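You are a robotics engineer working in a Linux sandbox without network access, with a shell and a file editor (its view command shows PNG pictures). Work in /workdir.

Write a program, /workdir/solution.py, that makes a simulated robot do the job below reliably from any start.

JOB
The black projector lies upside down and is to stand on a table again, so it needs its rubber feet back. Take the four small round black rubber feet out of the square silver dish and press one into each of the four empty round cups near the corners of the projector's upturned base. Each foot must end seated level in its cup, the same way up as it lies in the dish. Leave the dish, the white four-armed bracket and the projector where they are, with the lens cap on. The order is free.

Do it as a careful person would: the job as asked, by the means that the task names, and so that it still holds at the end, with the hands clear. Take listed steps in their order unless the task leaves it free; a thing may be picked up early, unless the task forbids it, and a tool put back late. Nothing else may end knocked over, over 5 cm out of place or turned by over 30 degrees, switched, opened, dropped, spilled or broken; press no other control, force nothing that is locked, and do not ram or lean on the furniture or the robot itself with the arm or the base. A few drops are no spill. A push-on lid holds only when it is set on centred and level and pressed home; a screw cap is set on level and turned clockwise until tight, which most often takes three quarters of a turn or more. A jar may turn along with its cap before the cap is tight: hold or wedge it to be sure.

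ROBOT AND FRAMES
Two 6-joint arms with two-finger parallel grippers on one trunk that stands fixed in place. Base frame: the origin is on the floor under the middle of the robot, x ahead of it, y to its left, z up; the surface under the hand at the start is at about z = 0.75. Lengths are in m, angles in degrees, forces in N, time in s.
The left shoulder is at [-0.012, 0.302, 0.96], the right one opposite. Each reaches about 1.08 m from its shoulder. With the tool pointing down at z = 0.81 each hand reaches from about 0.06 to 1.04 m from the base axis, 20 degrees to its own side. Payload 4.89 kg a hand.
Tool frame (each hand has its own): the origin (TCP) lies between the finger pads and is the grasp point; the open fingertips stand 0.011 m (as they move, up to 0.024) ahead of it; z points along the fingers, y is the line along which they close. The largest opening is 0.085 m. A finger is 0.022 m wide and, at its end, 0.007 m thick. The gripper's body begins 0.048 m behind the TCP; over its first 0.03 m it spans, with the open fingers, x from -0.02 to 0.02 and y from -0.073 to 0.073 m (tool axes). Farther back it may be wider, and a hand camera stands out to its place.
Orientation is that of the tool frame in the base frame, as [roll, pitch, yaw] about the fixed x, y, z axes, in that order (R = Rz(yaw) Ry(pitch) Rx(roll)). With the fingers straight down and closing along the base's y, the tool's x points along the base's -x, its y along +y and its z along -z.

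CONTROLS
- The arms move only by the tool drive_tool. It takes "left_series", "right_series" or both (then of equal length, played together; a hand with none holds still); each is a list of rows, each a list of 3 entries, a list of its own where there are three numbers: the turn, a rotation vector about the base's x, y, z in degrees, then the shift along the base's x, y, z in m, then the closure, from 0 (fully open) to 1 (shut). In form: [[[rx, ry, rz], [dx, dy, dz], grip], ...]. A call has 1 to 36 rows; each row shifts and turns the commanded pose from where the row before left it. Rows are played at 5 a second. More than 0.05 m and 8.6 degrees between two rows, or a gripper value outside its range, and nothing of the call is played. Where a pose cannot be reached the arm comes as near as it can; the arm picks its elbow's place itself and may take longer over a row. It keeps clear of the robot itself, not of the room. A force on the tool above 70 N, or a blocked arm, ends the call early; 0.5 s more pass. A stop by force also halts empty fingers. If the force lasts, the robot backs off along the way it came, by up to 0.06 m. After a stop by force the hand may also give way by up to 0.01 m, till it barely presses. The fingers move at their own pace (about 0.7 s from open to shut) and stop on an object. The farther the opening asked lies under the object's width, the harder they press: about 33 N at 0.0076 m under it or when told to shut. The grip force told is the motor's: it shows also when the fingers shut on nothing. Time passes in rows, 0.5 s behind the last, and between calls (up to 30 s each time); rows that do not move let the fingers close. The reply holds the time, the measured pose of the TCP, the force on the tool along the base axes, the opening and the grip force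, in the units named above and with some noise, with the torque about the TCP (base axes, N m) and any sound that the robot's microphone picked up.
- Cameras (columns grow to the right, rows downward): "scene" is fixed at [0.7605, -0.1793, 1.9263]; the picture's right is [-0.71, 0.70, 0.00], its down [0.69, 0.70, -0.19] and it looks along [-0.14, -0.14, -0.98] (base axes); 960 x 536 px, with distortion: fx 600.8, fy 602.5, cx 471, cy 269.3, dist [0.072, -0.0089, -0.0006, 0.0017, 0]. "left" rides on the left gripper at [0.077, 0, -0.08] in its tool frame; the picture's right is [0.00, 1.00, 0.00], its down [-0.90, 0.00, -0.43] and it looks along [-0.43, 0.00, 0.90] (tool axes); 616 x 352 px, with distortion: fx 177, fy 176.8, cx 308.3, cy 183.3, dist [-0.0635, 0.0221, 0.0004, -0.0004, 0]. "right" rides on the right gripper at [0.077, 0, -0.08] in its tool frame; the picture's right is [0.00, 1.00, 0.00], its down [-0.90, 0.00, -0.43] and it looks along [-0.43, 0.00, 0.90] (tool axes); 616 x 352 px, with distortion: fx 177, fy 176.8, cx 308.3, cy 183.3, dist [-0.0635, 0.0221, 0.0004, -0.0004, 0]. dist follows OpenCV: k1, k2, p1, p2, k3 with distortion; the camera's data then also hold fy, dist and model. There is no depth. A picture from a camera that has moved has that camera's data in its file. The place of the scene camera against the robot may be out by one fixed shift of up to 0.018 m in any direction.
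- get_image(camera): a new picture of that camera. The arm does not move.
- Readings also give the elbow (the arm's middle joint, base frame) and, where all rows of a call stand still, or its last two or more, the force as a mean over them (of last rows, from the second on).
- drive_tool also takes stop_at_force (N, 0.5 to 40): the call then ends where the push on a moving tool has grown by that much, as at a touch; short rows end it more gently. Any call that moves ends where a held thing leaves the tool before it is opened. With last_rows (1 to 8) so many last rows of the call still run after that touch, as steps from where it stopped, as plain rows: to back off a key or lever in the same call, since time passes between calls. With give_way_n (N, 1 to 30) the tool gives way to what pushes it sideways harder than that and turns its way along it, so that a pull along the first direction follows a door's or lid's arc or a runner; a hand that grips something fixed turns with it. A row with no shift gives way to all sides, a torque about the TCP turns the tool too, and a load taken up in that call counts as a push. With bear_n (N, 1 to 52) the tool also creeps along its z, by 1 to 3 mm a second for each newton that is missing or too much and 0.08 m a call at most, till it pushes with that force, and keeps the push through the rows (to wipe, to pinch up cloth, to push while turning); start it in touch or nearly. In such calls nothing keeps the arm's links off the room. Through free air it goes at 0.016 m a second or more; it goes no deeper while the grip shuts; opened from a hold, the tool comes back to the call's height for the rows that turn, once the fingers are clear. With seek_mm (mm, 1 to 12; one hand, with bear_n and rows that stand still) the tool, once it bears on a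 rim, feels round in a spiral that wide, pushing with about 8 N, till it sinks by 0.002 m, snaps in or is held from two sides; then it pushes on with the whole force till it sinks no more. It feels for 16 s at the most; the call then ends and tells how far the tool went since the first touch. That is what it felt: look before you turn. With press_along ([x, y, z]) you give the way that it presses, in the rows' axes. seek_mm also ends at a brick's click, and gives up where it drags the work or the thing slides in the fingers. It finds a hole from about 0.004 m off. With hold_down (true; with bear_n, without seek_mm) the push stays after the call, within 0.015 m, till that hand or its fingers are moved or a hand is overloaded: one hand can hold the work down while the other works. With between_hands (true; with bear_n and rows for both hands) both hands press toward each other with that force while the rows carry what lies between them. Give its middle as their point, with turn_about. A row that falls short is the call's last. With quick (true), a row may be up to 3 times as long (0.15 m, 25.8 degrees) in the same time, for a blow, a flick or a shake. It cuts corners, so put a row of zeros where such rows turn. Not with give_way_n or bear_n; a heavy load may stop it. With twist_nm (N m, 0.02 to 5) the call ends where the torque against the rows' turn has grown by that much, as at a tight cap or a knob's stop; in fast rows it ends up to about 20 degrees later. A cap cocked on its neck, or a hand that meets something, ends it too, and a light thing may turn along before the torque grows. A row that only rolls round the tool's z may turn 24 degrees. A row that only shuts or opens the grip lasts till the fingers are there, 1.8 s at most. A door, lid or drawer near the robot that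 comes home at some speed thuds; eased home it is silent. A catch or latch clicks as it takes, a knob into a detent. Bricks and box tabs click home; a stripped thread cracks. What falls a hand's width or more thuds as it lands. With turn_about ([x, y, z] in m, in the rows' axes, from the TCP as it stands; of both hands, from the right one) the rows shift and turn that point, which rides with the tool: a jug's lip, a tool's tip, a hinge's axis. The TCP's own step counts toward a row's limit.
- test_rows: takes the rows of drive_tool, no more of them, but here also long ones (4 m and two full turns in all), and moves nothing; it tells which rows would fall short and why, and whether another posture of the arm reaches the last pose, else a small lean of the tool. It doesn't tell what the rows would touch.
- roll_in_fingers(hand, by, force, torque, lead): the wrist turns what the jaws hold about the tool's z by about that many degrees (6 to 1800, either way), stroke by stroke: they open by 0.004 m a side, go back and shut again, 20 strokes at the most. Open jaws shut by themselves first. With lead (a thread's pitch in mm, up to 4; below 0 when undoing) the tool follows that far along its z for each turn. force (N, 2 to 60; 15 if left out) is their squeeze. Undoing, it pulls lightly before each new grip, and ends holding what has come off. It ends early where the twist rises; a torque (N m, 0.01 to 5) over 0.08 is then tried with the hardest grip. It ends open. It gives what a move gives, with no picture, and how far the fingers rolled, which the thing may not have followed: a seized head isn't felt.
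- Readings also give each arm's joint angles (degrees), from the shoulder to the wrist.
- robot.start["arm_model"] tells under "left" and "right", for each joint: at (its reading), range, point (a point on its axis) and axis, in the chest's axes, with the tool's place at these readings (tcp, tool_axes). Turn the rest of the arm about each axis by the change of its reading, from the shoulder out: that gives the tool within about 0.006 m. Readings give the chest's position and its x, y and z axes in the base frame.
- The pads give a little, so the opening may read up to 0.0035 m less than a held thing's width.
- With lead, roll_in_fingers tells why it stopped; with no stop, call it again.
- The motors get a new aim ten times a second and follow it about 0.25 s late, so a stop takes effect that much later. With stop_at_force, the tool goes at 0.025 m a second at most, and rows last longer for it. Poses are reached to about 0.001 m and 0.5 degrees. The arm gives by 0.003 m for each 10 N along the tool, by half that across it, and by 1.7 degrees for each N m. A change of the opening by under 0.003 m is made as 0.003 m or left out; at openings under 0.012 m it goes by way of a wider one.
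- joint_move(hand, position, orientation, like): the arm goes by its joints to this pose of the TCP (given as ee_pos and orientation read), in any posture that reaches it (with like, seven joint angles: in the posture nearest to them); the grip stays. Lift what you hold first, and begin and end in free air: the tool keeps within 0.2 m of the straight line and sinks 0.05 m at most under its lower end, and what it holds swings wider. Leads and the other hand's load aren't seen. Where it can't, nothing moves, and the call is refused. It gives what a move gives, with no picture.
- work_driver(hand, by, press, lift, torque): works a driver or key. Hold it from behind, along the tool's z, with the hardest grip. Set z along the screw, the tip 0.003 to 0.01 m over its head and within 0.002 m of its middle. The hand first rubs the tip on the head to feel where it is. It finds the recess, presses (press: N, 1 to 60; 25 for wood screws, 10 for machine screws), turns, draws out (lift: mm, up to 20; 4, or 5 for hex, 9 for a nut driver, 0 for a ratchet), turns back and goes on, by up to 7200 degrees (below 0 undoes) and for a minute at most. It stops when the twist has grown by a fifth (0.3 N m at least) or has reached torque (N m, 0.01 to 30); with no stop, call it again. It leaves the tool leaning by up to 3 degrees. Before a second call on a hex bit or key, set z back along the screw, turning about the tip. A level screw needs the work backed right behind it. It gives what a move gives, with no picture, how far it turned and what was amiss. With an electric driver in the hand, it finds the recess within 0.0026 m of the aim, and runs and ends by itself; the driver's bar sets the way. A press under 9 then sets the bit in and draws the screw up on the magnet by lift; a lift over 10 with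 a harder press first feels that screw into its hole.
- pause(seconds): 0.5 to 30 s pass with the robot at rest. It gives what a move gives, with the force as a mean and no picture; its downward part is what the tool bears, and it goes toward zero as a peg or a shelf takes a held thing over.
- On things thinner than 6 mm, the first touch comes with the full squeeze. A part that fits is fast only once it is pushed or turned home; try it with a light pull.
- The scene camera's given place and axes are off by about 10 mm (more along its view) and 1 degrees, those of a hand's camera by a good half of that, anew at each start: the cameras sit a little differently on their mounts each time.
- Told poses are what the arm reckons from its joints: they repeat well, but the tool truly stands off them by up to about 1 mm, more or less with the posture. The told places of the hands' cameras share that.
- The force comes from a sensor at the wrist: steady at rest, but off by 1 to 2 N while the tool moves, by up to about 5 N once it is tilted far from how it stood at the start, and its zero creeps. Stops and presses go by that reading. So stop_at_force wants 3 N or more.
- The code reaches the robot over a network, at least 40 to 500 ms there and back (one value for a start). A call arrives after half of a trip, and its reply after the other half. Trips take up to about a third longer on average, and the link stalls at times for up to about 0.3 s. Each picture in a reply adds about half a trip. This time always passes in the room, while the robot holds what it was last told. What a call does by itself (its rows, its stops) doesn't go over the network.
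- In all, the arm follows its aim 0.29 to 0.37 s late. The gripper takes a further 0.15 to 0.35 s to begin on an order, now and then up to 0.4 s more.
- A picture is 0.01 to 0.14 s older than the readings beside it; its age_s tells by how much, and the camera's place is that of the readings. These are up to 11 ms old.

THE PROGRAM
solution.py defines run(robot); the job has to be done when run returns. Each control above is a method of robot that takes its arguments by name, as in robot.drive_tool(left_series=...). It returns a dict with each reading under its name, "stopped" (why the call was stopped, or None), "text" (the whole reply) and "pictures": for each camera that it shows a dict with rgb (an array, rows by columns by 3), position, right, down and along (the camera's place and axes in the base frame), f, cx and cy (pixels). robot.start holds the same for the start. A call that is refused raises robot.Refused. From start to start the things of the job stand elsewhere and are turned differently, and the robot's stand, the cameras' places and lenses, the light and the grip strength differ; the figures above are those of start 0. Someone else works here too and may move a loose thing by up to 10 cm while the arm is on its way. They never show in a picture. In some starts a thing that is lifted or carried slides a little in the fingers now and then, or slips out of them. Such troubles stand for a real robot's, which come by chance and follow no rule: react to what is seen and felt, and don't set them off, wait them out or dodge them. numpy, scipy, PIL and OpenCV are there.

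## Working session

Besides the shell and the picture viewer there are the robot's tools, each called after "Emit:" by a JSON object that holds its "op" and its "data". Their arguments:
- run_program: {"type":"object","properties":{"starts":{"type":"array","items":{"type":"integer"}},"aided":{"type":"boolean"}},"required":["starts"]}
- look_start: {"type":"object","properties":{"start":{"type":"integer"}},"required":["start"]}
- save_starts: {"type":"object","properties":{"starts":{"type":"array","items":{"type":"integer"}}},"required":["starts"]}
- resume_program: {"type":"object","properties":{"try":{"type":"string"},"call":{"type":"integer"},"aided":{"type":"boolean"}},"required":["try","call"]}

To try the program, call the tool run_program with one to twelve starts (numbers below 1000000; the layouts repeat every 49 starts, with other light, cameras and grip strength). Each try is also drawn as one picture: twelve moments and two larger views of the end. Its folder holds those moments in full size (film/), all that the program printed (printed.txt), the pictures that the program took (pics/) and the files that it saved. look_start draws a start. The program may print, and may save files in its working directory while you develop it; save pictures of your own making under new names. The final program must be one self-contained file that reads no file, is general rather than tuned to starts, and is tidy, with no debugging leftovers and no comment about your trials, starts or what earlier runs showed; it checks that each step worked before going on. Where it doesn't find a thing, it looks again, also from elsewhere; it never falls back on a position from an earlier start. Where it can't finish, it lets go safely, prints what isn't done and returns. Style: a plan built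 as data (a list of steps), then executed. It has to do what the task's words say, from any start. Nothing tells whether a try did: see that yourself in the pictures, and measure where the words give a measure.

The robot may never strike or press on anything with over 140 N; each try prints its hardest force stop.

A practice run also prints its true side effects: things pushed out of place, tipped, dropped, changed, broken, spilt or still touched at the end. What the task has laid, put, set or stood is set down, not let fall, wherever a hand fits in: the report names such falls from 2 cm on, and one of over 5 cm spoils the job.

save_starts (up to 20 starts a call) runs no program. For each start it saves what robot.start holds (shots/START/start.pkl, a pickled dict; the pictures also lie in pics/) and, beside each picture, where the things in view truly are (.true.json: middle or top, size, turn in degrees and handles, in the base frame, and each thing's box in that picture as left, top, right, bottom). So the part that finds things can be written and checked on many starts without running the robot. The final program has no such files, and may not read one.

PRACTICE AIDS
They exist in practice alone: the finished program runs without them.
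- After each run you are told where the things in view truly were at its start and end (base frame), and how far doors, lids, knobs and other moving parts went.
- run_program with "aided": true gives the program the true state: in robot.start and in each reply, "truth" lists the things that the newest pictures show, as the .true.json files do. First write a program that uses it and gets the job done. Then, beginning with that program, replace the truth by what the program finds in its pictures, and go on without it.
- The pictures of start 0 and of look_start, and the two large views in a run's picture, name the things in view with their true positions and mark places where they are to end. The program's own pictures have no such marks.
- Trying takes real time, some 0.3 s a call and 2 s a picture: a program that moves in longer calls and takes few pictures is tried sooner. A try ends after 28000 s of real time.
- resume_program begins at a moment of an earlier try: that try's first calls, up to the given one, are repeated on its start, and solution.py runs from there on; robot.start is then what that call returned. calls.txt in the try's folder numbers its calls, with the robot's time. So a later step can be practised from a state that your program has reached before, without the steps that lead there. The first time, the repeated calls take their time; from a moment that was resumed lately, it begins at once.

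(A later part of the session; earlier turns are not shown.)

View /workdir/pics/m1.png

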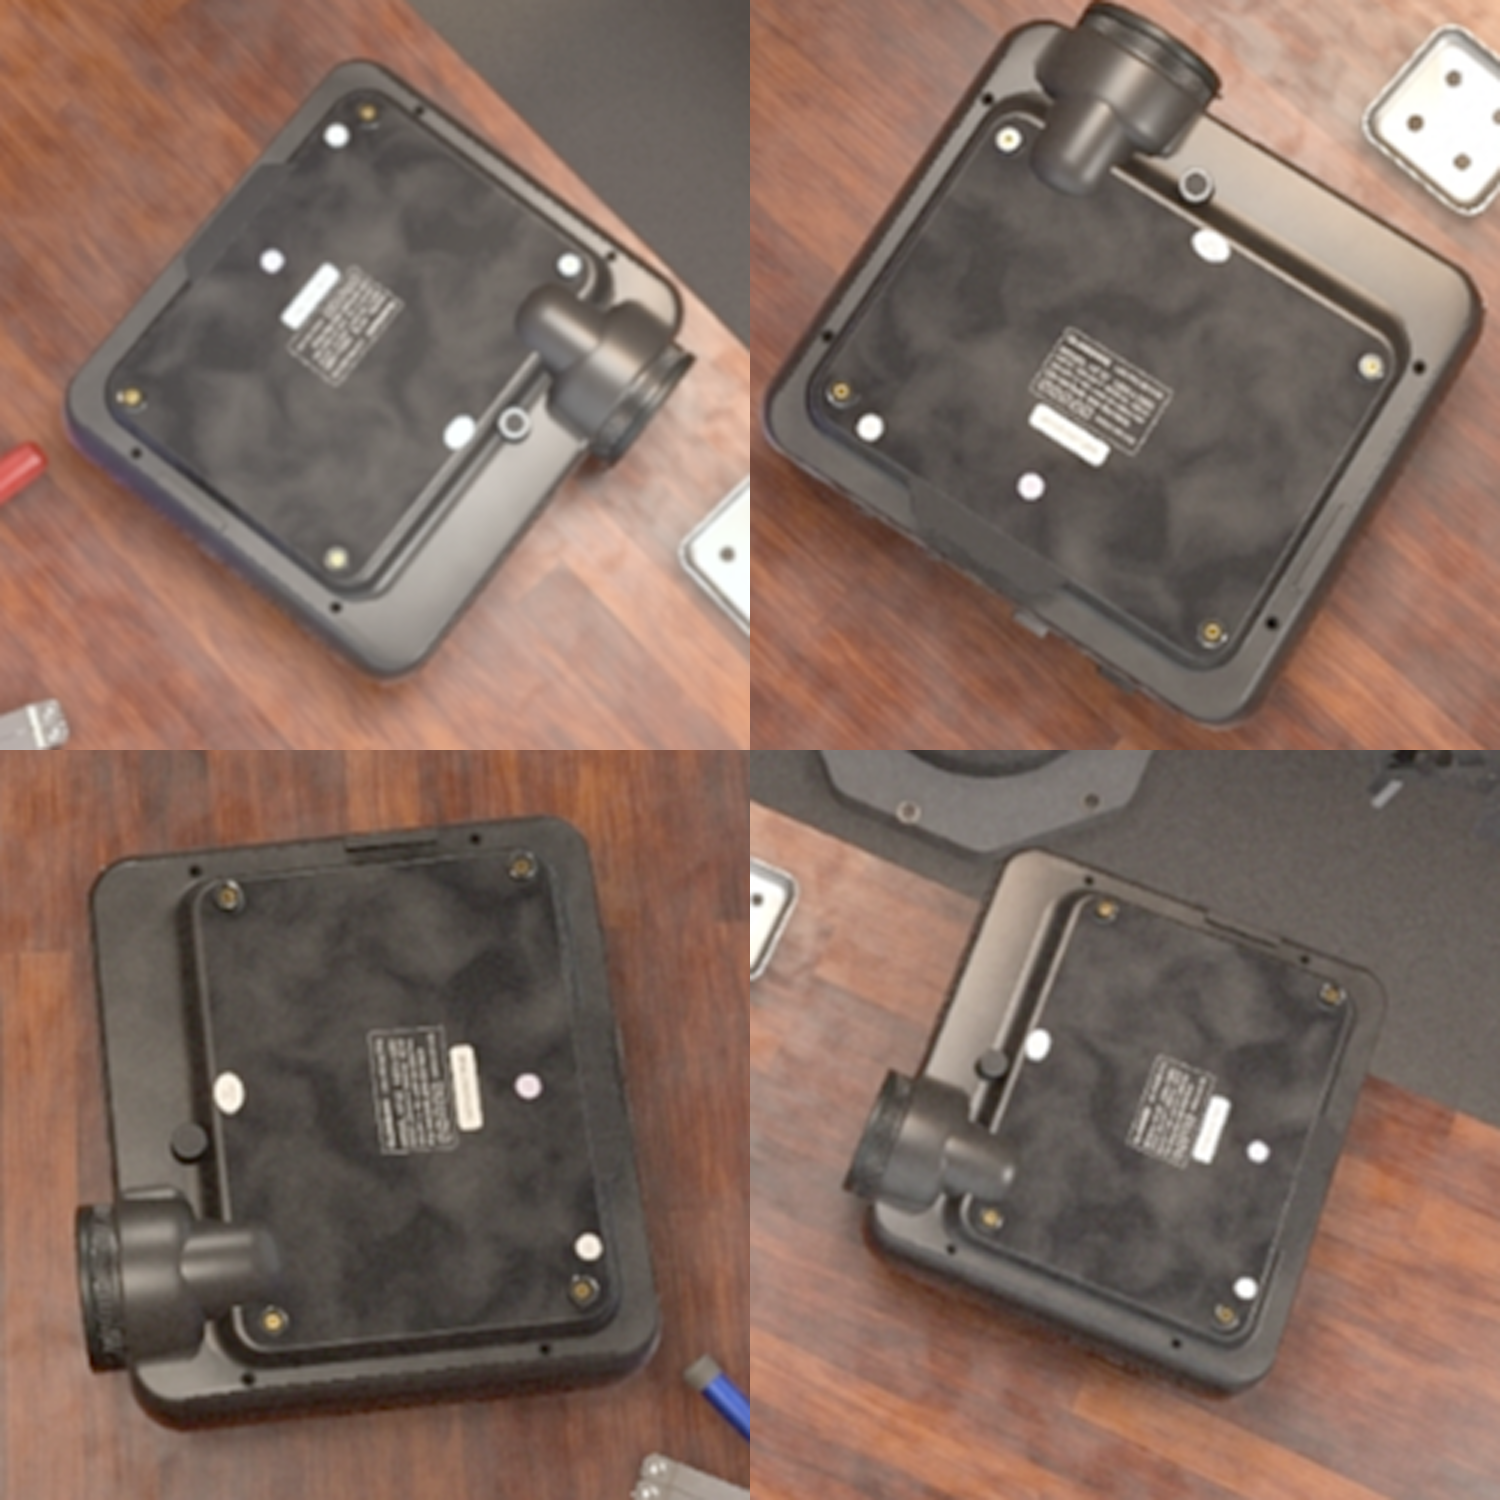

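```bash
cd /workdir; mkdir -p dev; cat > dev/base.py <<'EOF'
import numpy as np, pickle, cv2
from scipy.spatial.transform import Rotation as Rot

def down(yaw, tilt=0.0):
    return Rot.from_euler('z', yaw, degrees=True) * Rot.from_euler('y', tilt, degrees=True) * Rot.from_euler('xyz', [180, 0, 180], degrees=True)

class Arm:
    def __init__(s, robot, side):
        s.r, s.side = robot, side
        s.last = robot.start
        s.grip = 0.0
        s.log = []
        s.p = np.array(s.last[side + '_ee_pos']); s.R = Rot.from_euler('xyz', s.last[side + '_orientation'], degrees=True)
    def meas(s):
        return np.array(s.last[s.side + '_ee_pos']), Rot.from_euler('xyz', s.last[s.side + '_orientation'], degrees=True)
    def go(s, p=None, R=None, grip=None, step=0.04, hold=0, **kw):
        p0, R0 = s.meas()
        p = p0 if p is None else np.array(p, float); R = R0 if R is None else R
        if grip is not None: s.grip = grip
        rv = (R * R0.inv()).as_rotvec(degrees=True); d = p - p0
        n = int(max(1, np.ceil(np.linalg.norm(d) / step), np.ceil(np.linalg.norm(rv) / 8)))
        rows = [[(rv / n).tolist(), (d / n).tolist(), s.grip]] * n + [[[0, 0, 0], [0, 0, 0], s.grip]] * hold
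        while rows:
            s.last = s.r.drive_tool(**{s.side + '_series': rows[:36]}, **kw); rows = rows[36:]
            if s.last['stopped']: break
        L = s.last
        print('go', np.round(p, 4), '->', L[s.side + '_ee_pos'], L[s.side + '_orientation'], 'F', L[s.side + '_ft_force'], 'w', L[s.side + '_width'], L[s.side + '_gripper_force'], L['stopped'], 't', L['clock'], list(L.get('pictures', {})))
        return L
    def shot(s, tag, cam=None):
        L = s.r.get_image(camera=cam or s.side)
        s.log.append((tag, L))
        return L
    def save(s, name='log.pkl'):
        pickle.dump(s.log, open(name, 'wb'))
EOF
cat dev/base.py > solution.py; cat >> solution.py <<'EOF'

def run(robot):
    T = robot.start['truth']
    if isinstance(T, dict): T = T.get('things', T)
    print(T)
    dish = np.array([t for t in T if t['name'] == 'screw dish'][0]['centre'])
    cups = [np.array(t['top']) for t in T if 'cup' in t['name']]
    a = Arm(robot, 'right')
    L = a.go([dish[0], dish[1] - 0.1, 1.0], down(0))
    print(L['text'])
    a.go([dish[0], dish[1], 0.9], down(0)); L = a.shot('dish')
    print(L['text'], L.keys())
    a.go([dish[0], dish[1], 0.83], down(0), grip=0.7); a.shot('dish')
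    a.go([dish[0] + .018, dish[1] + .018, 0.80], down(0)); a.shot('dish')
    a.go([dish[0] + .018, dish[1] + .018, 0.79], down(0)); a.shot('dish')
    a.go([dish[0] + .06, dish[1], 0.79], down(0)); a.shot('dish')
    a.go([dish[0], dish[1], 0.95], down(0), grip=1); a.shot('dish')
    for c in cups:
        a.go(c + [0, 0, 0.1], down(0)); a.shot('cup')
        a.go(c + [0.05, 0, 0.04], down(0)); a.shot('cup')
        a.go(c + [0, 0, 0.04], down(0)); a.shot('cup')
        a.go(c + [0, 0, 0.1], down(0))
    a.save()
EOF
```

```text
(no output)
```

Emit:
{"op": "run_program", "data": {"starts": [0], "aided": true}}

```text
start 0: the program ran to its end; ended at 43 s after 41 calls; force stops 0; side effects: none; picture: runs/003_start0/film.png
truly, at the start (base frame, m): rubber foot middle [0.548, -0.118, 0.756], turned -90.0 degrees; lens side rear foot cup top [0.538, -0.472, 0.865], turned -171.0 degrees; rubber foot middle [0.512, -0.118, 0.756], turned -90.0 degrees; lens side front foot cup top [0.514, -0.315, 0.865], turned -171.0 degrees; rubber foot middle [0.548, -0.082, 0.756], turned -90.0 degrees; vent side rear foot cup top [0.764, -0.437, 0.865], turned -171.0 degrees; rubber foot middle [0.512, -0.082, 0.756], turned -90.0 degrees; vent side front foot cup top [0.74, -0.28, 0.865], turned -171.0 degrees; screw dish middle [0.53, -0.1, 0.756], turned -90.0 degrees; projector middle [0.636, -0.359, 0.81], turned -171.0 degrees; lens cap middle [0.532, -0.218, 0.822], turned -171.0 degrees; ceiling bracket middle [1.156, -0.34, 0.775], turned -90.0 degrees; tilt foot middle [0.606, -0.267, 0.857], turned -171.0 degrees; focus ring middle [0.533, -0.228, 0.822], turned to 20.0 degrees (shut 0.0, open 120.0)
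truly, at the end (base frame, m): rubber foot middle [0.548, -0.118, 0.756], turned -90.0 degrees; lens side rear foot cup top [0.538, -0.472, 0.865], turned -171.0 degrees; rubber foot middle [0.512, -0.118, 0.756], turned -90.0 degrees; lens side front foot cup top [0.514, -0.315, 0.865], turned -171.0 degrees; rubber foot middle [0.548, -0.082, 0.756], turned -90.0 degrees; vent side rear foot cup top [0.764, -0.437, 0.865], turned -171.0 degrees; rubber foot middle [0.512, -0.082, 0.756], turned -90.0 degrees; vent side front foot cup top [0.74, -0.28, 0.865], turned -171.0 degrees; screw dish middle [0.53, -0.1, 0.756], turned -90.0 degrees; projector middle [0.636, -0.359, 0.81], turned -171.0 degrees; lens cap middle [0.532, -0.218, 0.822], turned -171.0 degrees; ceiling bracket middle [1.156, -0.34, 0.775], turned -90.0 degrees; dust filter middle [0.781, -0.367, 0.817], turned -171.0 degrees; tilt foot middle [0.606, -0.267, 0.857], turned -171.0 degrees; focus ring middle [0.533, -0.228, 0.822], turned to 20.0 degrees (shut 0.0, open 120.0); cross-head screwdriver middle [0.925, -0.485, 0.761], turned 85.0 degrees
truly, parts that move: focus ring turns from 0 (shut) to 120 (open) degrees: 20 at the start, 20 to 20 on the way, 20 at the end; outer pliers handle turns from 0 (shut) to 172 (open) degrees: -0 at the start, -0 to -0 on the way, -0 at the end
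, 0.8307] [179.7, 0.1, -180.0] F [0.8, -0.7, 0.0] w 0.0253 0.1 None t 6.0 []
go [ 0.548 -0.082  0.8  ] -> [0.5473, -0.0812, 0.8001] [-179.9, -0.4, 179.9] F [0.5, -0.2, -0.7] w 0.0253 0.0 None t 7.2 []
go [ 0.548 -0.082  0.79 ] -> [0.5482, -0.0822, 0.7904] [-179.9, 0.4, 179.9] F [-0.2, -0.9, 0.0] w 0.0253 0.0 None t 8.4 []
go [ 0.59 -0.1   0.79] -> [0.5904, -0.1003, 0.7892] [179.7, 0.0, -180.0] F [0.9, -0.1, 0.0] w 0.0253 0.1 None t 9.8 []
go [ 0.53 -0.1   0.95] -> [0.5296, -0.0999, 0.9502] [180.0, -0.2, 180.0] F [0.7, 0.5, -1.0] w 0.0 25.2 None t 11.7 []
go [ 0.538 -0.472  0.965] -> [0.5382, -0.4709, 0.9658] [-180.0, 0.1, 180.0] F [0.1, 0.8, -0.9] w 0.0 25.1 None t 15.5 []
go [ 0.588 -0.472  0.905] -> [0.5878, -0.4718, 0.9053] [-180.0, 0.0, 180.0] F [-0.1, 0.5, -0.1] w 0.0 25.3 None t 16.9 []
go [ 0.538 -0.472  0.905] -> [0.5379, -0.4721, 0.9046] [-180.0, 0.2, 180.0] F [0.6, -0.4, -0.7] w 0.0 24.8 None t 18.4 []
go [ 0.538 -0.472  0.965] -> [0.5381, -0.4721, 0.9646] [-179.6, -0.3, 180.0] F [0.9, 0.2, -0.8] w 0.0 24.8 None t 19.8 []
go [ 0.514 -0.315  0.965] -> [0.5142, -0.3157, 0.9653] [179.9, 0.0, -180.0] F [1.2, 0.2, -1.0] w 0.0 25.3 None t 22.2 []
go [ 0.564 -0.315  0.905] -> [0.5634, -0.3157, 0.9049] [179.9, -0.2, 180.0] F [0.2, 0.2, -0.9] w 0.0 25.7 None t 23.5 []
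go [ 0.514 -0.315  0.905] -> [0.5145, -0.3142, 0.9047] [179.9, 0.2, 180.0] F [1.7, -0.1, -1.0] w 0.0 25.6 None t 25.7 []
go [ 0.514 -0.315  0.965] -> [0.5132, -0.3148, 0.9661] [179.9, 0.2, 180.0] F [0.9, 0.0, -1.4] w 0.0 25.8 None t 27.1 []
go [ 0.764 -0.437  0.965] -> [0.7649, -0.4373, 0.9641] [180.0, -0.3, 180.0] F [0.9, 0.7, -0.4] w 0.0 24.4 None t 29.2 []
go [ 0.814 -0.437  0.905] -> [0.8135, -0.4374, 0.9051] [180.0, 0.3, -180.0] F [0.4, -0.4, -0.9] w 0.0 25.3 None t 31.5 []
go [ 0.764 -0.437  0.905] -> [0.7638, -0.4363, 0.9052] [-179.6, 0.0, -180.0] F [1.2, -0.4, -0.9] w 0.0 25.1 None t 33.0 []
go [ 0.764 -0.437  0.965] -> [0.765, -0.4372, 0.965] [179.7, -0.1, -180.0] F [1.0, 0.4, -0.7] w 0.0 25.3 None t 35.2 []
go [ 0.74  -0.28   0.965] -> [0.7392, -0.2801, 0.9644] [-179.8, -0.1, -180.0] F [0.0, 0.3, -0.3] w 0.0 24.9 None t 36.7 []
go [ 0.79  -0.28   0.905] -> [0.789, -0.2802, 0.9061] [180.0, -0.1, 180.0] F [1.1, 0.0, -1.2] w 0.0 25.2 None t 38.9 []
go [ 0.74  -0.28   0.905] -> [0.7409, -0.2796, 0.9039] [180.0, 0.1, 180.0] F [1.2, 0.0, -0.6] w 0.0 24.9 None t 41.1 []
go [ 0.74  -0.28   0.965] -> [0.7407, -0.2798, 0.9648] [180.0, 0.1, 180.0] F [0.4, 0.7, -0.8] w 0.0 25.5 None t 42.5 []
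```

```bash
cd /workdir; ls runs/003_start0 runs/003_start0/pics; head -c 6000 runs/003_start0/printed.txt | cut -c1-600; head runs/003_start0/calls.txt
cat > dev/view.py <<'EOF'
import pickle,sys,cv2,numpy as np
def grid(ims,n):
    h,w=ims[0].shape[:2]
    ims=list(ims)
    while len(ims)%n: ims.append(np.zeros_like(ims[0]))
    return np.vstack([np.hstack(ims[i:i+n]) for i in range(0,len(ims),n)])
def pic(L):
    return list(L['pictures'].values())[0]
def gam(c,g=0.6): return (255*(c/255.)**g).astype(np.uint8)
EOF
python3 -c "
import sys; sys.path.insert(0,'dev')
from view import *
log=pickle.load(open('runs/003_start0/log.pkl','rb'))
ims=[pic(L)['rgb'][:,:,::-1] for t,L in log]
cv2.imwrite('pics/a.png',grid(ims[:6]+ims[6:12],3))
"
```

```text
runs/003_start0:
calls.txt
film
film.png
log.pkl
pics
printed.txt
solution.py

runs/003_start0/pics:
000_left.json
000_left.png
000_right.json
000_right.png
000_scene.json
000_scene.png
003_right.json
003_right.png
006_right.json
006_right.png
008_right.json
008_right.png
010_right.json
010_right.png
012_right.json
012_right.png
015_right.json
015_right.png
017_right.json
017_right.png
020_right.json
020_right.png
022_right.json
022_right.png
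026_right.json
026_right.png
028_right.json
028_right.png
030_right.json
030_right.png
034_right.json
034_right.png
036_right.json
036_right.png
038_right.json
038_right.png
042_right.json
042_right.png
044_right.json
044_right.png
047_right.json
047_right.png
[{'name': 'rubber foot', 'centre': [0.548, -0.118, 0.756], 'size': [0.01, 0.01, 0.005], 'yaw': -90.0, 'tilt': 0, 'foot_top_z': [0.754, 0.759]}, {'name': 'lens side rear foot cup', 'top': [0.538, -0.472, 0.865], 'size': [0.012, 0.012], 'yaw': -171.0}, {'name': 'rubber foot', 'centre': [0.512, -0.118, 0.756], 'size': [0.01, 0.01, 0.005], 'yaw': -90.0, 'tilt': 0, 'foot_top_z': [0.754, 0.759]}, {'name': 'lens side front foot cup', 'top': [0.514, -0.315, 0.865], 'size': [0.012, 0.012], 'yaw': -171.0}, {'name': 'rubber foot', 'centre': [0.548, -0.082, 0.756], 'size': [0.01, 0.01, 0.005], 'yaw': -90.
go [ 0.53 -0.2   1.  ] -> [0.5303, -0.1991, 1.0005] [-179.9, 0.0, -179.9] F [0.9, 0.1, -0.9] w 0.0851 0.1 None t 2.5 []
clock: 2.5
left_ee_pos: [0.474, 0.0103, 1.1782]
left_orientation: [-180.0, 0.0, 180.0]
left_ft_force: [-0.2, -1.3, -0.2]
left_ft_torque: [0.21, -0.02, 0.01]
left_width: 0.0851
left_gripper_force: 0.2
left_joint angles: [31.4, 10.4, 0.0, 73.4, 83.9, 90.0, 31.4]
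left_elbow: [0.1221, 0.374, 1.3781]
right_ee_pos: [0.5303, -0.1991, 1.0005]
right_orientation: [-179.9, 0.0, -179.9]
right_ft_force: [0.9, 0.1, -0.9]
right_ft_torque: [-0.03, 0.12, -0.03]
right_width: 0.0851
right_gripper_force: 0.1
right_joint angles: [10.3, 4.9, 0.0, 106.1, 111.0, 90.1, 10.2]
right_elbow: [0.0951, -0.407, 1.3831]
right joints allow a turn about the tool's z of: [160.0, -180.0]
chest position: [0.0, -0.0001, 0.9601]
chest axes: [[1.0, 0.0001, 0.0], [-0.0001, 1.0, 0.0], [0.0, 0.0, 1.0]]
go [ 0.53 -0.1   0.9 ] -> [0.5298, -0.1007, 0.8992] [-179.9, 0.0, -179.9] F [0.4, 0.1, -0.8] w 0.0851 0.1 None t 4.1 []
taken dict_keys(['stopped', 'text', 'taken', 'truth', 'pictures'])
go [ 0.53 -0.1   0.83] -> [0.5304, -0.1006, 0.8307] [179.7, 0.1, -180.0] F [0.8, -0.7, 0.0] w 0.0253 0.1 None t 6.0 []
go [ 0.548 -0.082  0.8  ] -> [0.5473, -0.0812, 0.8001] [-179.9, -0.4, 179.9] F [0.5, -0.2, -0.7] w 0.0253 0.0 None t 7.2 []
go [ 0.548 -0.082  0.79 ] -> [0.5482, -0.0822, 0.7904] [-179.9, 0.4, 179.9] F [-0.2, -0.9, 0.0] w 0.0253 0.0 None t 8.4 []
go [ 0.59 -0.1   0.79] -> [0.5904, -0.1003, 0.7892] [179.7, 0.0, -180.0] F [0.9, -0.1, 0.0] w 0.0253 0.1 None t 9.8 []
go [ 0.53 -0.1   0.95] -> [0.5296, -0.0999, 0.9502] [180.0, -0.2, 180.0] F [0.7, 0.5, -1.0] w 0.0 25.2 None t 11.7 []
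go [ 0.538 -0.472  0.965] -> [0.5382, -0.4709, 0.9658] [-180.0, 0.1, 180.0] F [0.1, 0.8, -0.9] w 0.0 25.1 None t 15.5 []
go [ 0.588 -0.472  0.905] -> [0.5878, -0.4718, 0.9053] [-180.0, 0.0, 180.0] F [-0.1, 0.5, -0.1] w 0.0 25.3 None t 16.9 []
go [ 0.538 -0.472  0.905] -> [0.5379, -0.4721, 0.9046] [-180.0, 0.2, 180.0] F [0.6, -0.4, -0.7] w 0.0 24.8 None t 18.4 []
go [ 0.538 -0.472  0.965] -> [0.5381, -0.4721, 0.9646] [-179.6, -0.3, 180.0] F [0.9, 0.2, -0.8] w 0.0 24.8 None t 19.8 []
go [ 0.514 -0.315  0.965] -> [0.5142, -0.3157, 0.9653] [179.9, 0.0, -180.0] F [1.2, 0.2, -1.0] w 0.0 25.3 None t 22.2 []
go [ 0.564 -0.315  0.905] -> [0.5634, -0.3157, 0.9049] [179.9, -0.2, 180.0] F [0.2, 0.2, -0.9] w 0.0 25.7 None t 23.5 []
go [ 0.514 -0.315  0.905] -> [0.5145, -0.3142, 0.9047] [179.9, 0.2, 180.0] F [1.7, -0.1, -1.0] w 0.0 25.6 None t 25.7 []
go [ 0.514 -0.315  0.965] -> [0.5132, -0.3148, 0.9661] [179.9, 0.2, 180.0] F [0.9, 0.0, -1.4] w 0.0 25.8 None t 27.1 []
go [ 0.764 -0.437  0.965] -> [0.7649, -0.4373, 0.9641] [180.0, -0.3, 180.0] F [0.9, 0.7, -0.4] w 0.0 24.4 None t 29.2 []
go [ 0.814 -0.437  0.905] -> [0.8135, -0.4374, 0.9051] [180.0, 0.3, -180.0] F [0.4, -0.4, -0.9] w 0.0 25.3 None t 31.5 []
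go [ 0.764 -0.437  0.905] -> [0.7638, -0.4363, 0.9052] [-179.6, 0.0, -180.0] F [1.2, -0.4, -0.9] w 0.0 25.1 None t 33.0 []
go [ 0.764 -0.437  0.965] -> [0.765, -0.4372, 0.965] [179.7, -0.1, -180.0] F [1.0, 0.4, -0.7] w 0.0 25.3 None t 35.2 []
go [ 0.74  -0.28   0.965] -> [0.7392, -0.2801, 0.9644] [-179.8, -0.1, -180.0] F [0.0, 0.3, -0.3] w 0.0 24.9 None t 36.7 []
go [ 0.79  -0.28   0.905] -> [0.789, -0.2802, 0.9061] [180.0, -0.1, 180.0] F [1.1, 0.0, -1.2] w 0.0 25.2 None t 38.9 []
go [ 0.74  -0.28   0.905] -> [0.7409, -0.2796, 0.9039] [180.0, 0.1, 180.0] F [1.2, 0.0, -0.6] w 0.0 24.9 None t 41.1 []
go [ 0.74  -0.28   0.965] -> [0.7407, -0.2798, 0.9648] [180.0, 0.1, 180.0] F [0.4, 0.7, -0.8] w 0.0 25.5 None t 42.5 []
1 2.5 s drive_tool
2 4.1 s drive_tool
3 4.2 s get_image
4 6.0 s drive_tool
5 6.2 s get_image
6 7.2 s drive_tool
7 7.4 s get_image
8 8.4 s drive_tool
9 8.5 s get_image
10 9.8 s drive_tool
```

View /workdir/pics/a.png

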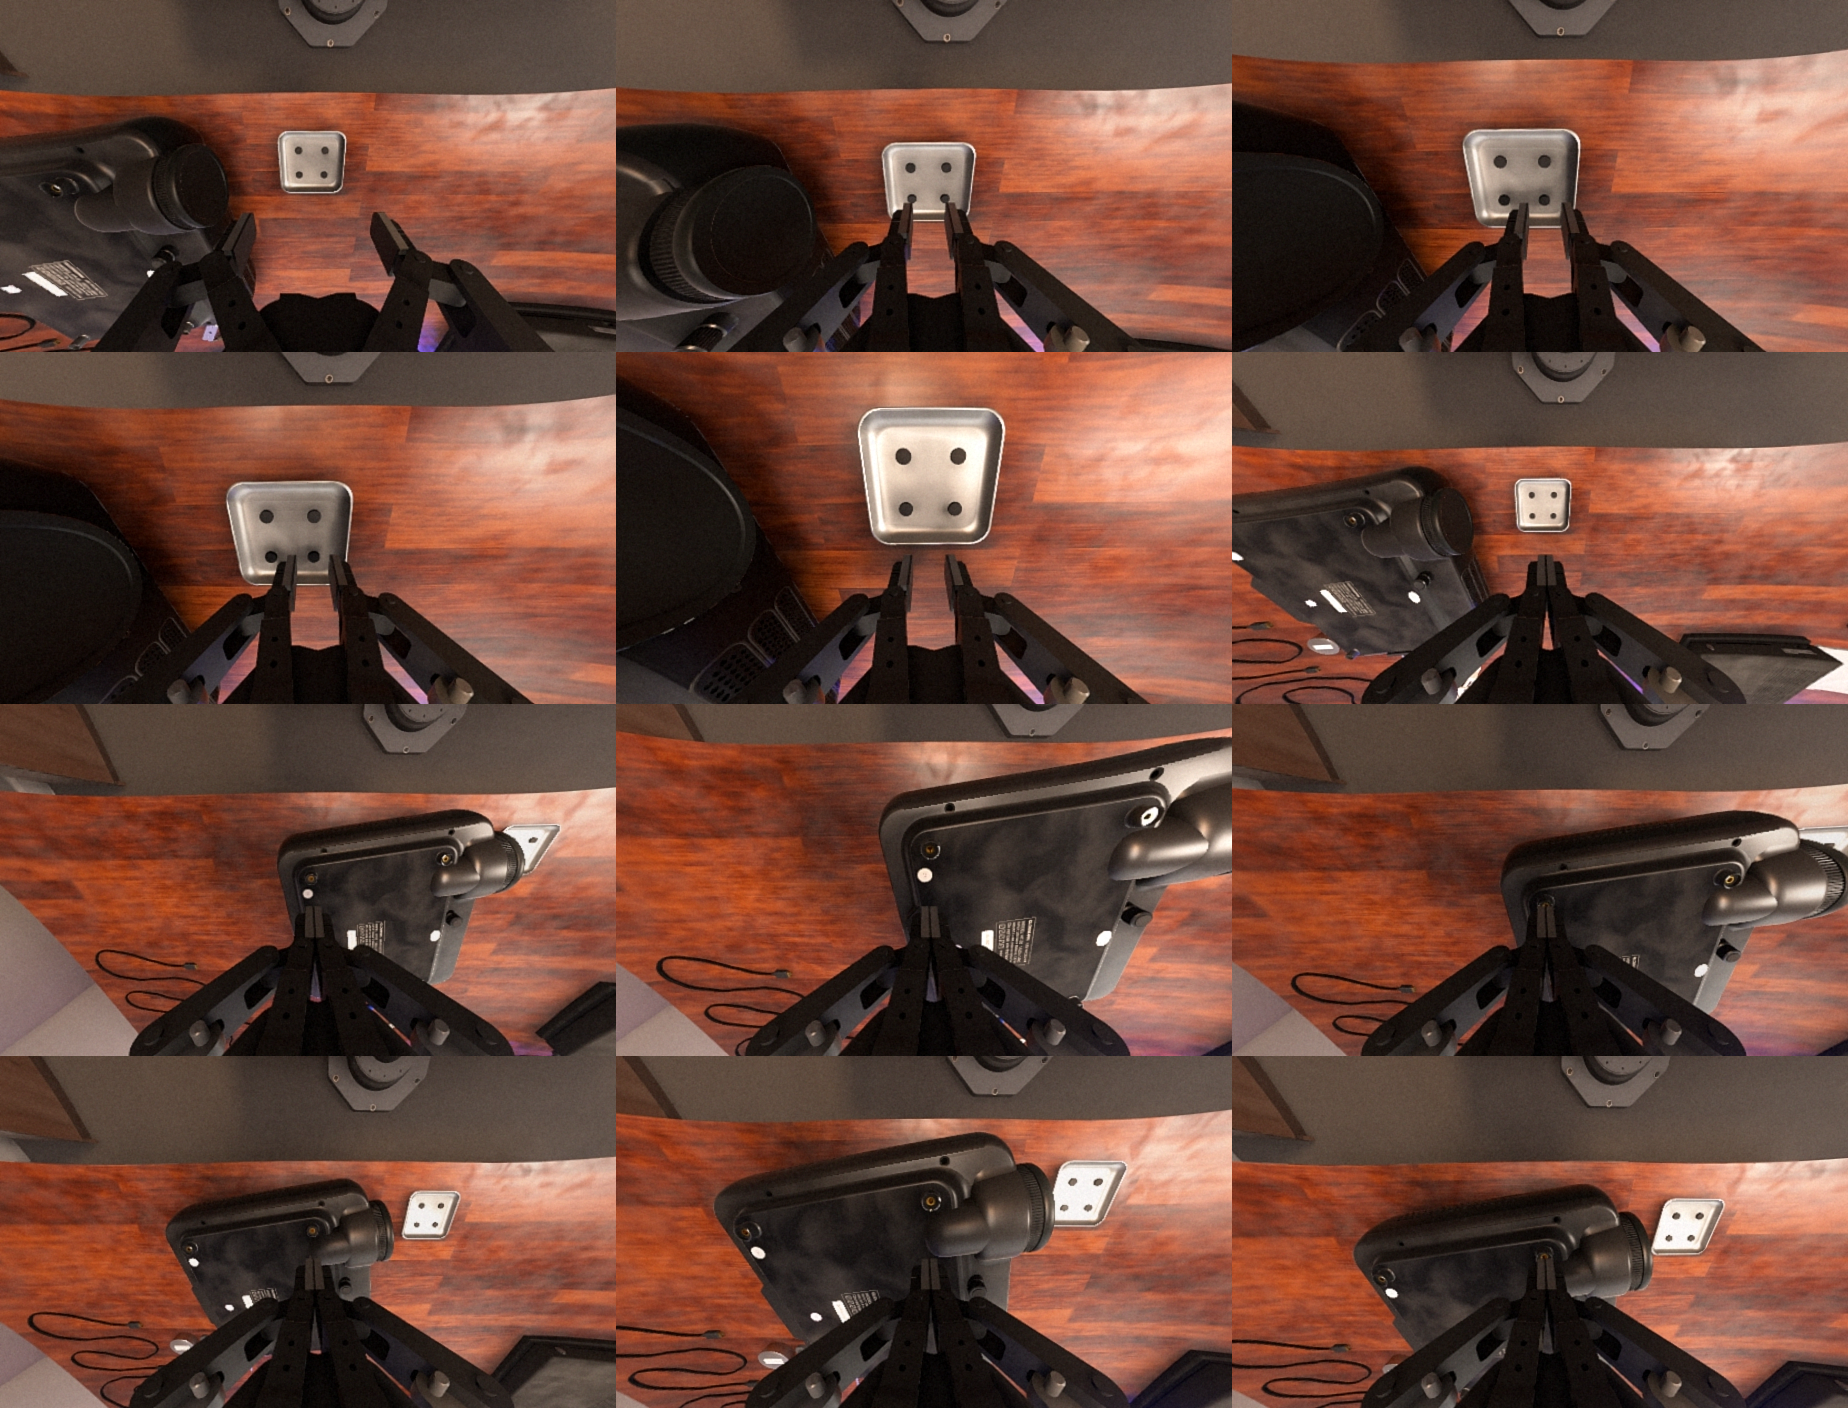

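```bash
cd /workdir; cat >> dev/view.py <<'EOF'
def project(p, X):
    X=np.atleast_2d(X)-p['position']
    x=X@p['right']/(X@p['along']); y=X@p['down']/(X@p['along'])
    k1,k2,p1,p2,k3=p['dist']; r2=x*x+y*y; g=1+k1*r2+k2*r2*r2+k3*r2**3
    return np.c_[p['f']*(x*g+2*p1*x*y+p2*(r2+2*x*x))+p['cx'], p['fy']*(y*g+p1*(r2+2*y*y)+2*p2*x*y)+p['cy']]
def crop(p,uv,n=48,k=8,g=0.6):
    c=cv2.getRectSubPix(np.ascontiguousarray(p['rgb'][:,:,::-1]),(n,n),(round(uv[0])+.5,round(uv[1])+.5))
    return cv2.resize(gam(c,g),(n*k,n*k),interpolation=cv2.INTER_CUBIC)
EOF
python3 -c "
import sys; sys.path.insert(0,'dev')
from view import *
log=pickle.load(open('runs/003_start0/log.pkl','rb'))
cups=[[0.538, -0.472, 0.865],[0.514, -0.315, 0.865],[0.764, -0.437, 0.865],[0.74, -0.28, 0.865]]
o=[]
for i,(t,L) in enumerate(log[6:]):
    p=pic(L); o.append(crop(p,project(p,cups[i//3])[0]))
for i in [2,3,4]:
    p=pic(log[i][1]); o.append(crop(p,project(p,[.548,-.082,.757])[0],g=.5))
print(pic(log[4][1])['position'],pic(log[4][1])['along'])
cv2.imwrite('pics/a.png',grid(o,5))
"
```

```text
[ 0.5138 -0.1016  0.8687] [ 0.4307  0.0053 -0.9024]
```

View /workdir/pics/a.png

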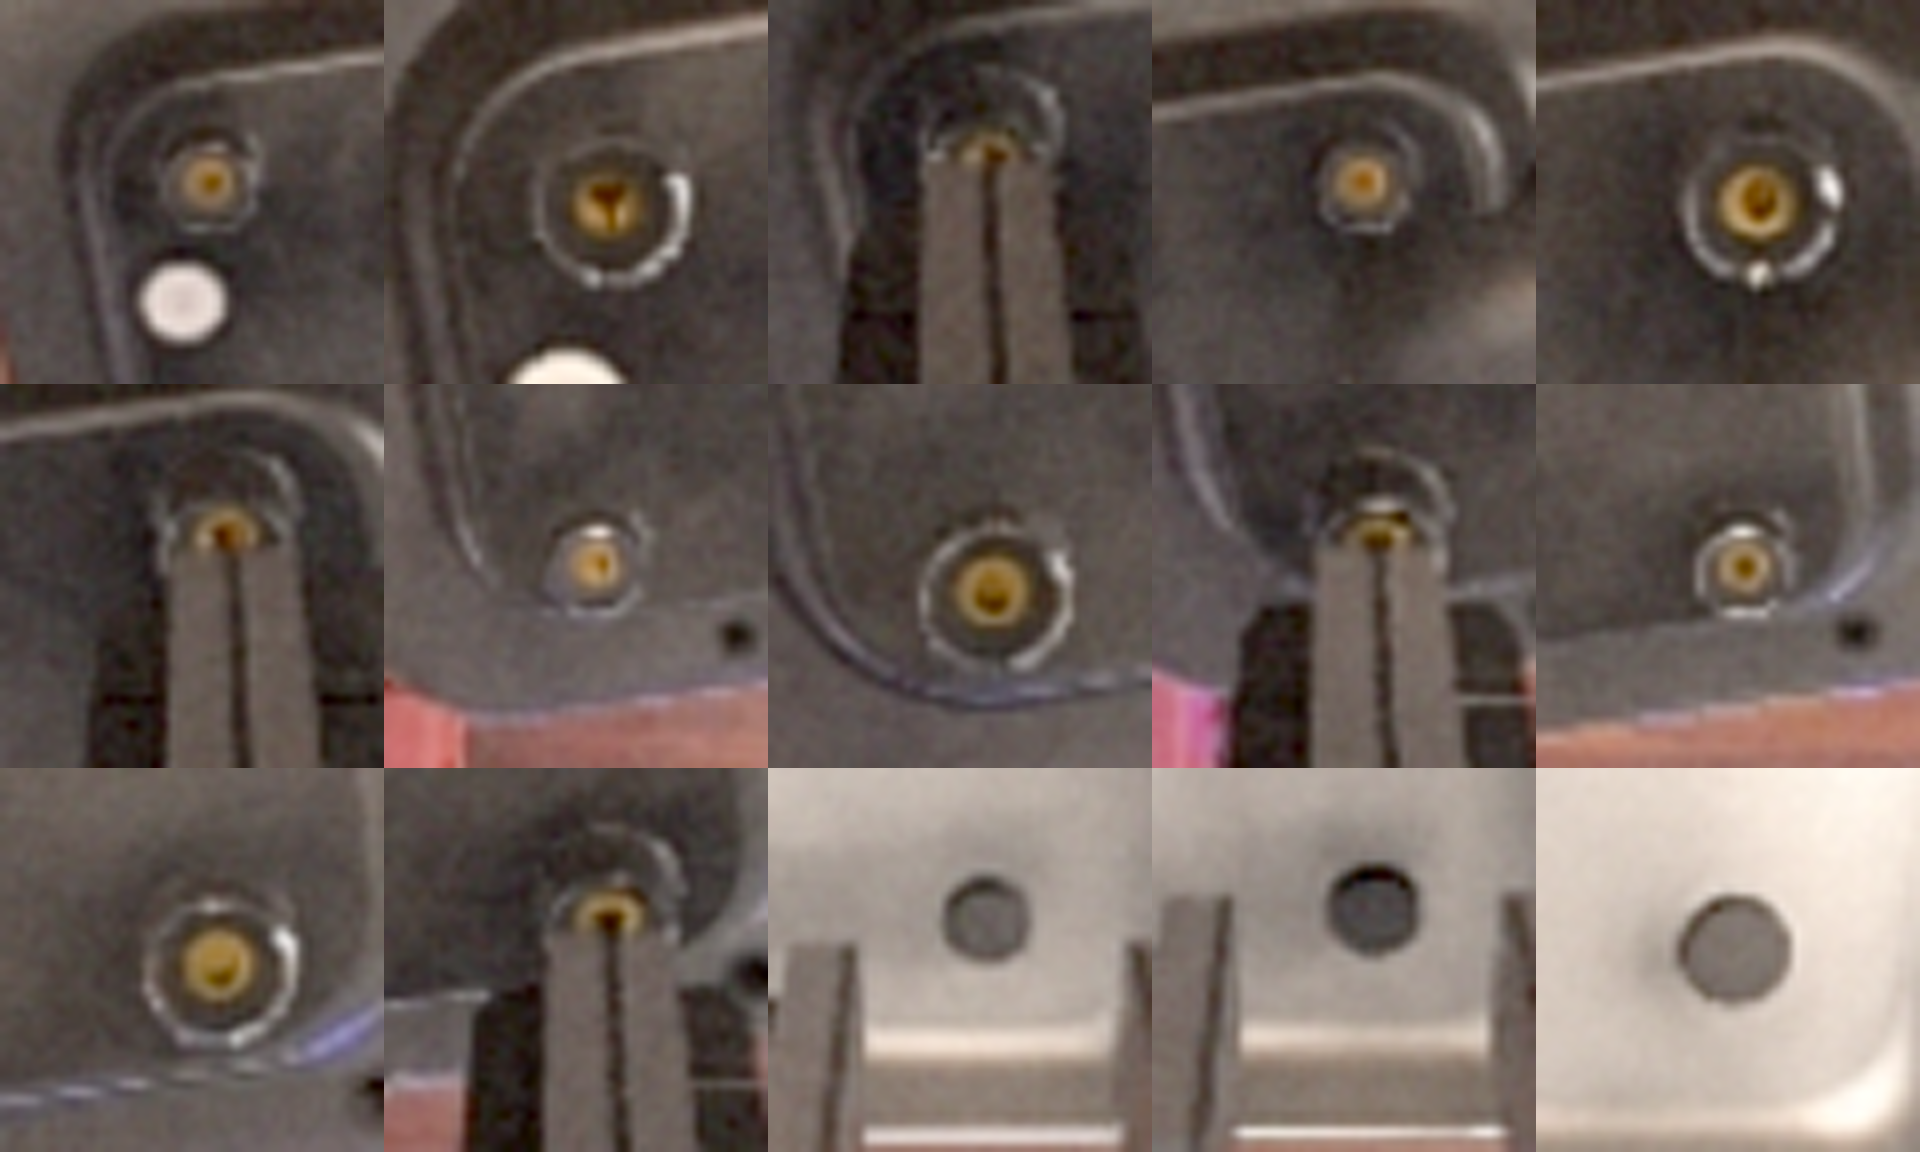

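```bash
cd /workdir; cat dev/base.py > solution.py; cat >> solution.py <<'EOF'

def run(robot):
    T = robot.start['truth']
    dish = np.array([t for t in T if t['name'] == 'screw dish'][0]['centre'])
    cups = [np.array(t['top']) for t in T if 'cup' in t['name']]
    a = Arm(robot, 'right')
    def rel(d, n=1, hold=0, rv=(0,0,0), **kw):
        p0, R0 = a.meas()
        a.last = L = robot.drive_tool(right_series=[[list(rv), list(d), a.grip]] * n + [[[0,0,0],[0,0,0],a.grip]] * hold, **kw)
        p, R = a.meas()
        print('rel', np.round(np.array(d) * n * 1000, 2), 'got', np.round((p - p0) * 1000, 2), p, L['right_orientation'], L['right_ft_force'], L['right_width'], L['stopped'], L['clock'])
        return L
    a.go([dish[0], dish[1], 1.0], down(0), grip=1)
    a.go([dish[0], dish[1], 0.80], down(0))
    for i in range(3): rel([0, 0, 0])
    for i in range(4): rel([0.0002, 0, 0])
    for i in range(4): rel([-0.0002, 0, 0])
    for i in range(4): rel([0, 0.0005, 0])
    for i in range(4): rel([0, -0.0005, 0])
    for i in range(3): rel([0, 0, -0.001])
    for i in range(3): rel([0, 0, 0.001])
    for i in range(2): rel([0.01, 0, 0]); rel([0,0,0]); rel([-0.01, 0, 0]); rel([0,0,0])
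    def touch(p, far=0.02):
        a.go(p, down(0))
        L = rel([0, 0, -0.001], int(far * 1000), stop_at_force=4)
        print(L['text'].split('\n')[:2])
        rel([0, 0, 0], 4)
        rel([0, 0, -0.001], 1, 3)
        rel([0, 0, -0.001], 1, 3)
        rel([0, 0, 0.01], 2)
    touch([dish[0], dish[1], 0.79])
    touch([dish[0] + .018, dish[1] + .018, 0.79])
    touch([dish[0] + .08, dish[1] + .018, 0.79])
    a.go([dish[0], dish[1], 0.95], down(0))
    c = cups[2]
    a.go(c + [0, 0, 0.08], down(0))
    touch(c + [0, 0, 0.035])
    touch(c + [-0.04, 0.02, 0.035], 0.03)
    a.go(c + [0, 0, 0.08], down(0))
    # grazing views
    for tilt in (20, 35):
        for dx in (0.0, 0.03, 0.05):
            a.go(c + [dx, 0, 0.04], down(0, -tilt)); a.shot('cup')
    a.go(c + [0, 0, 0.1], down(0))
    a.go([dish[0], dish[1] + .02, 0.95], down(0))
    for tilt in (20, 35):
        for dx in (0.04, 0.07):
            a.go([dish[0] + dx, dish[1] + .02, 0.795], down(0, -tilt)); a.shot('dish')
    a.save()
EOF
```

```text
(no output)
```

Emit:
{"op": "run_program", "data": {"starts": [0], "aided": true}}

```text
start 0: the program ran to its end; ended at 113 s after 90 calls; force stops 0; side effects: none; picture: runs/004_start0/film.png
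truly, at the start (base frame, m): rubber foot middle [0.548, -0.118, 0.756], turned -90.0 degrees; lens side rear foot cup top [0.538, -0.472, 0.865], turned -171.0 degrees; rubber foot middle [0.512, -0.118, 0.756], turned -90.0 degrees; lens side front foot cup top [0.514, -0.315, 0.865], turned -171.0 degrees; rubber foot middle [0.548, -0.082, 0.756], turned -90.0 degrees; vent side rear foot cup top [0.764, -0.437, 0.865], turned -171.0 degrees; rubber foot middle [0.512, -0.082, 0.756], turned -90.0 degrees; vent side front foot cup top [0.74, -0.28, 0.865], turned -171.0 degrees; screw dish middle [0.53, -0.1, 0.756], turned -90.0 degrees; projector middle [0.636, -0.359, 0.81], turned -171.0 degrees; lens cap middle [0.532, -0.218, 0.822], turned -171.0 degrees; ceiling bracket middle [1.156, -0.34, 0.775], turned -90.0 degrees; tilt foot middle [0.606, -0.267, 0.857], turned -171.0 degrees; focus ring middle [0.533, -0.228, 0.822], turned to 20.0 degrees (shut 0.0, open 120.0)
truly, at the end (base frame, m): rubber foot middle [0.548, -0.118, 0.756], turned -90.0 degrees; lens side rear foot cup top [0.538, -0.472, 0.865], turned -171.0 degrees; rubber foot middle [0.512, -0.118, 0.756], turned -90.0 degrees; lens side front foot cup top [0.514, -0.315, 0.865], turned -171.0 degrees; rubber foot middle [0.548, -0.082, 0.757], turned -90.0 degrees; vent side rear foot cup top [0.764, -0.437, 0.865], turned -171.0 degrees; rubber foot middle [0.512, -0.082, 0.756], turned -90.0 degrees; vent side front foot cup top [0.74, -0.28, 0.865], turned -171.0 degrees; screw dish middle [0.53, -0.1, 0.756], turned -90.0 degrees; projector middle [0.636, -0.359, 0.81], turned -171.0 degrees; lens cap middle [0.532, -0.218, 0.823], turned -171.0 degrees; ceiling bracket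 middle [1.156, -0.34, 0.775], turned -90.0 degrees; focus ring middle [0.533, -0.228, 0.823], turned to 20.0 degrees (shut 0.0, open 120.0); tilt foot middle [0.606, -0.267, 0.857], turned -171.0 degrees; dust filter middle [0.781, -0.367, 0.817], turned -171.0 degrees
truly, parts that move: focus ring turns from 0 (shut) to 120 (open) degrees: 20 at the start, 20 to 20 on the way, 20 at the end; outer pliers handle turns from 0 (shut) to 172 (open) degrees: -0 at the start, -0 to -0 on the way, -0 at the end
724 -0.417  0.9  ] -> [0.7238, -0.4171, 0.8999] [179.8, 0.4, -180.0] F [0.7, -0.7, -0.8] w 0.0 25.4 None t 83.2 []
rel [  0.   0. -30.] got [  0.3   0.  -17.4] [ 0.7241 -0.4171  0.8825] [179.8, 0.3, 180.0] [0.9, -0.7, 0.0] 0.0 stopped in row 21 (right hand): the force on the tool changed by as much as was asked; the commanded pose now lies on the row's line, as far along as the tool got 88.0
['clock: 88.0', 'left_ee_pos: [0.4741, 0.0103, 1.1782]']
rel [0 0 0] got [0.1 0.  0. ] [ 0.7242 -0.4171  0.8825] [179.8, 0.4, -180.0] [0.6, -0.5, -0.3] 0.0 None 89.5
rel [ 0.  0. -1.] got [0. 0. 0.] [ 0.7242 -0.4171  0.8825] [179.8, 0.3, 180.0] [0.4, -0.8, 2.3] 0.0 None 91.0
rel [ 0.  0. -1.] got [0. 0. 0.] [ 0.7242 -0.4171  0.8825] [179.8, 0.3, 180.0] [0.3, -0.6, 4.5] 0.0 None 92.6
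rel [ 0.  0. 20.] got [-0.2  0.  18.2] [ 0.724  -0.4171  0.9007] [179.8, 0.2, 180.0] [0.4, -0.1, -1.0] 0.0 None 93.8
go [ 0.764 -0.437  0.945] -> [0.7636, -0.4372, 0.9452] [-179.9, -0.2, -180.0] F [0.3, -0.3, -1.6] w 0.0 25.3 None t 94.9 []
go [ 0.764 -0.437  0.905] -> [0.7643, -0.4367, 0.9047] [179.9, 20.3, -180.0] F [0.6, -0.6, -0.7] w 0.0 25.5 None t 96.3 []
go [ 0.794 -0.437  0.905] -> [0.7938, -0.4371, 0.9053] [179.9, 19.5, 179.9] F [0.4, -0.1, -0.9] w 0.0 24.6 None t 97.4 []
go [ 0.814 -0.437  0.905] -> [0.8144, -0.4365, 0.9041] [179.9, 20.2, 180.0] F [-0.2, -0.3, -0.9] w 0.0 25.5 None t 98.6 []
go [ 0.764 -0.437  0.905] -> [0.7636, -0.4375, 0.9057] [-179.8, 35.3, -179.9] F [0.5, -0.2, 0.2] w 0.0 25.9 None t 100.2 []
go [ 0.794 -0.437  0.905] -> [0.7947, -0.4366, 0.905] [179.8, 34.8, 179.8] F [-0.4, 0.1, -1.3] w 0.0 24.8 None t 101.4 []
go [ 0.814 -0.437  0.905] -> [0.8135, -0.4372, 0.9052] [-179.9, 35.0, -179.9] F [-0.8, -0.3, 0.0] w 0.0 25.5 None t 102.6 []
go [ 0.764 -0.437  0.965] -> [0.7635, -0.4374, 0.9647] [180.0, 0.0, 179.9] F [0.9, -0.2, -0.8] w 0.0 25.2 None t 104.5 []
go [ 0.53 -0.08  0.95] -> [0.5327, -0.0832, 0.9506] [-179.8, 0.1, 179.9] F [1.0, -0.3, -0.9] w 0.0 25.7 None t 107.5 []
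go [ 0.57  -0.08   0.795] -> [0.5698, -0.0803, 0.7955] [179.8, 19.8, -179.8] F [0.6, 0.3, -1.2] w 0.0 25.3 None t 109.4 []
go [ 0.6   -0.08   0.795] -> [0.6008, -0.0799, 0.7947] [-179.8, 20.1, -179.6] F [-0.6, -0.8, -0.9] w 0.0 25.2 None t 110.5 []
go [ 0.57  -0.08   0.795] -> [0.5701, -0.0791, 0.7951] [-179.9, 34.8, -180.0] F [-0.1, -0.5, -0.3] w 0.0 25.3 None t 111.9 []
go [ 0.6   -0.08   0.795] -> [0.5992, -0.0805, 0.7953] [179.7, 35.1, 179.8] F [0.0, 0.9, -0.6] w 0.0 25.0 None t 113.0 []
```

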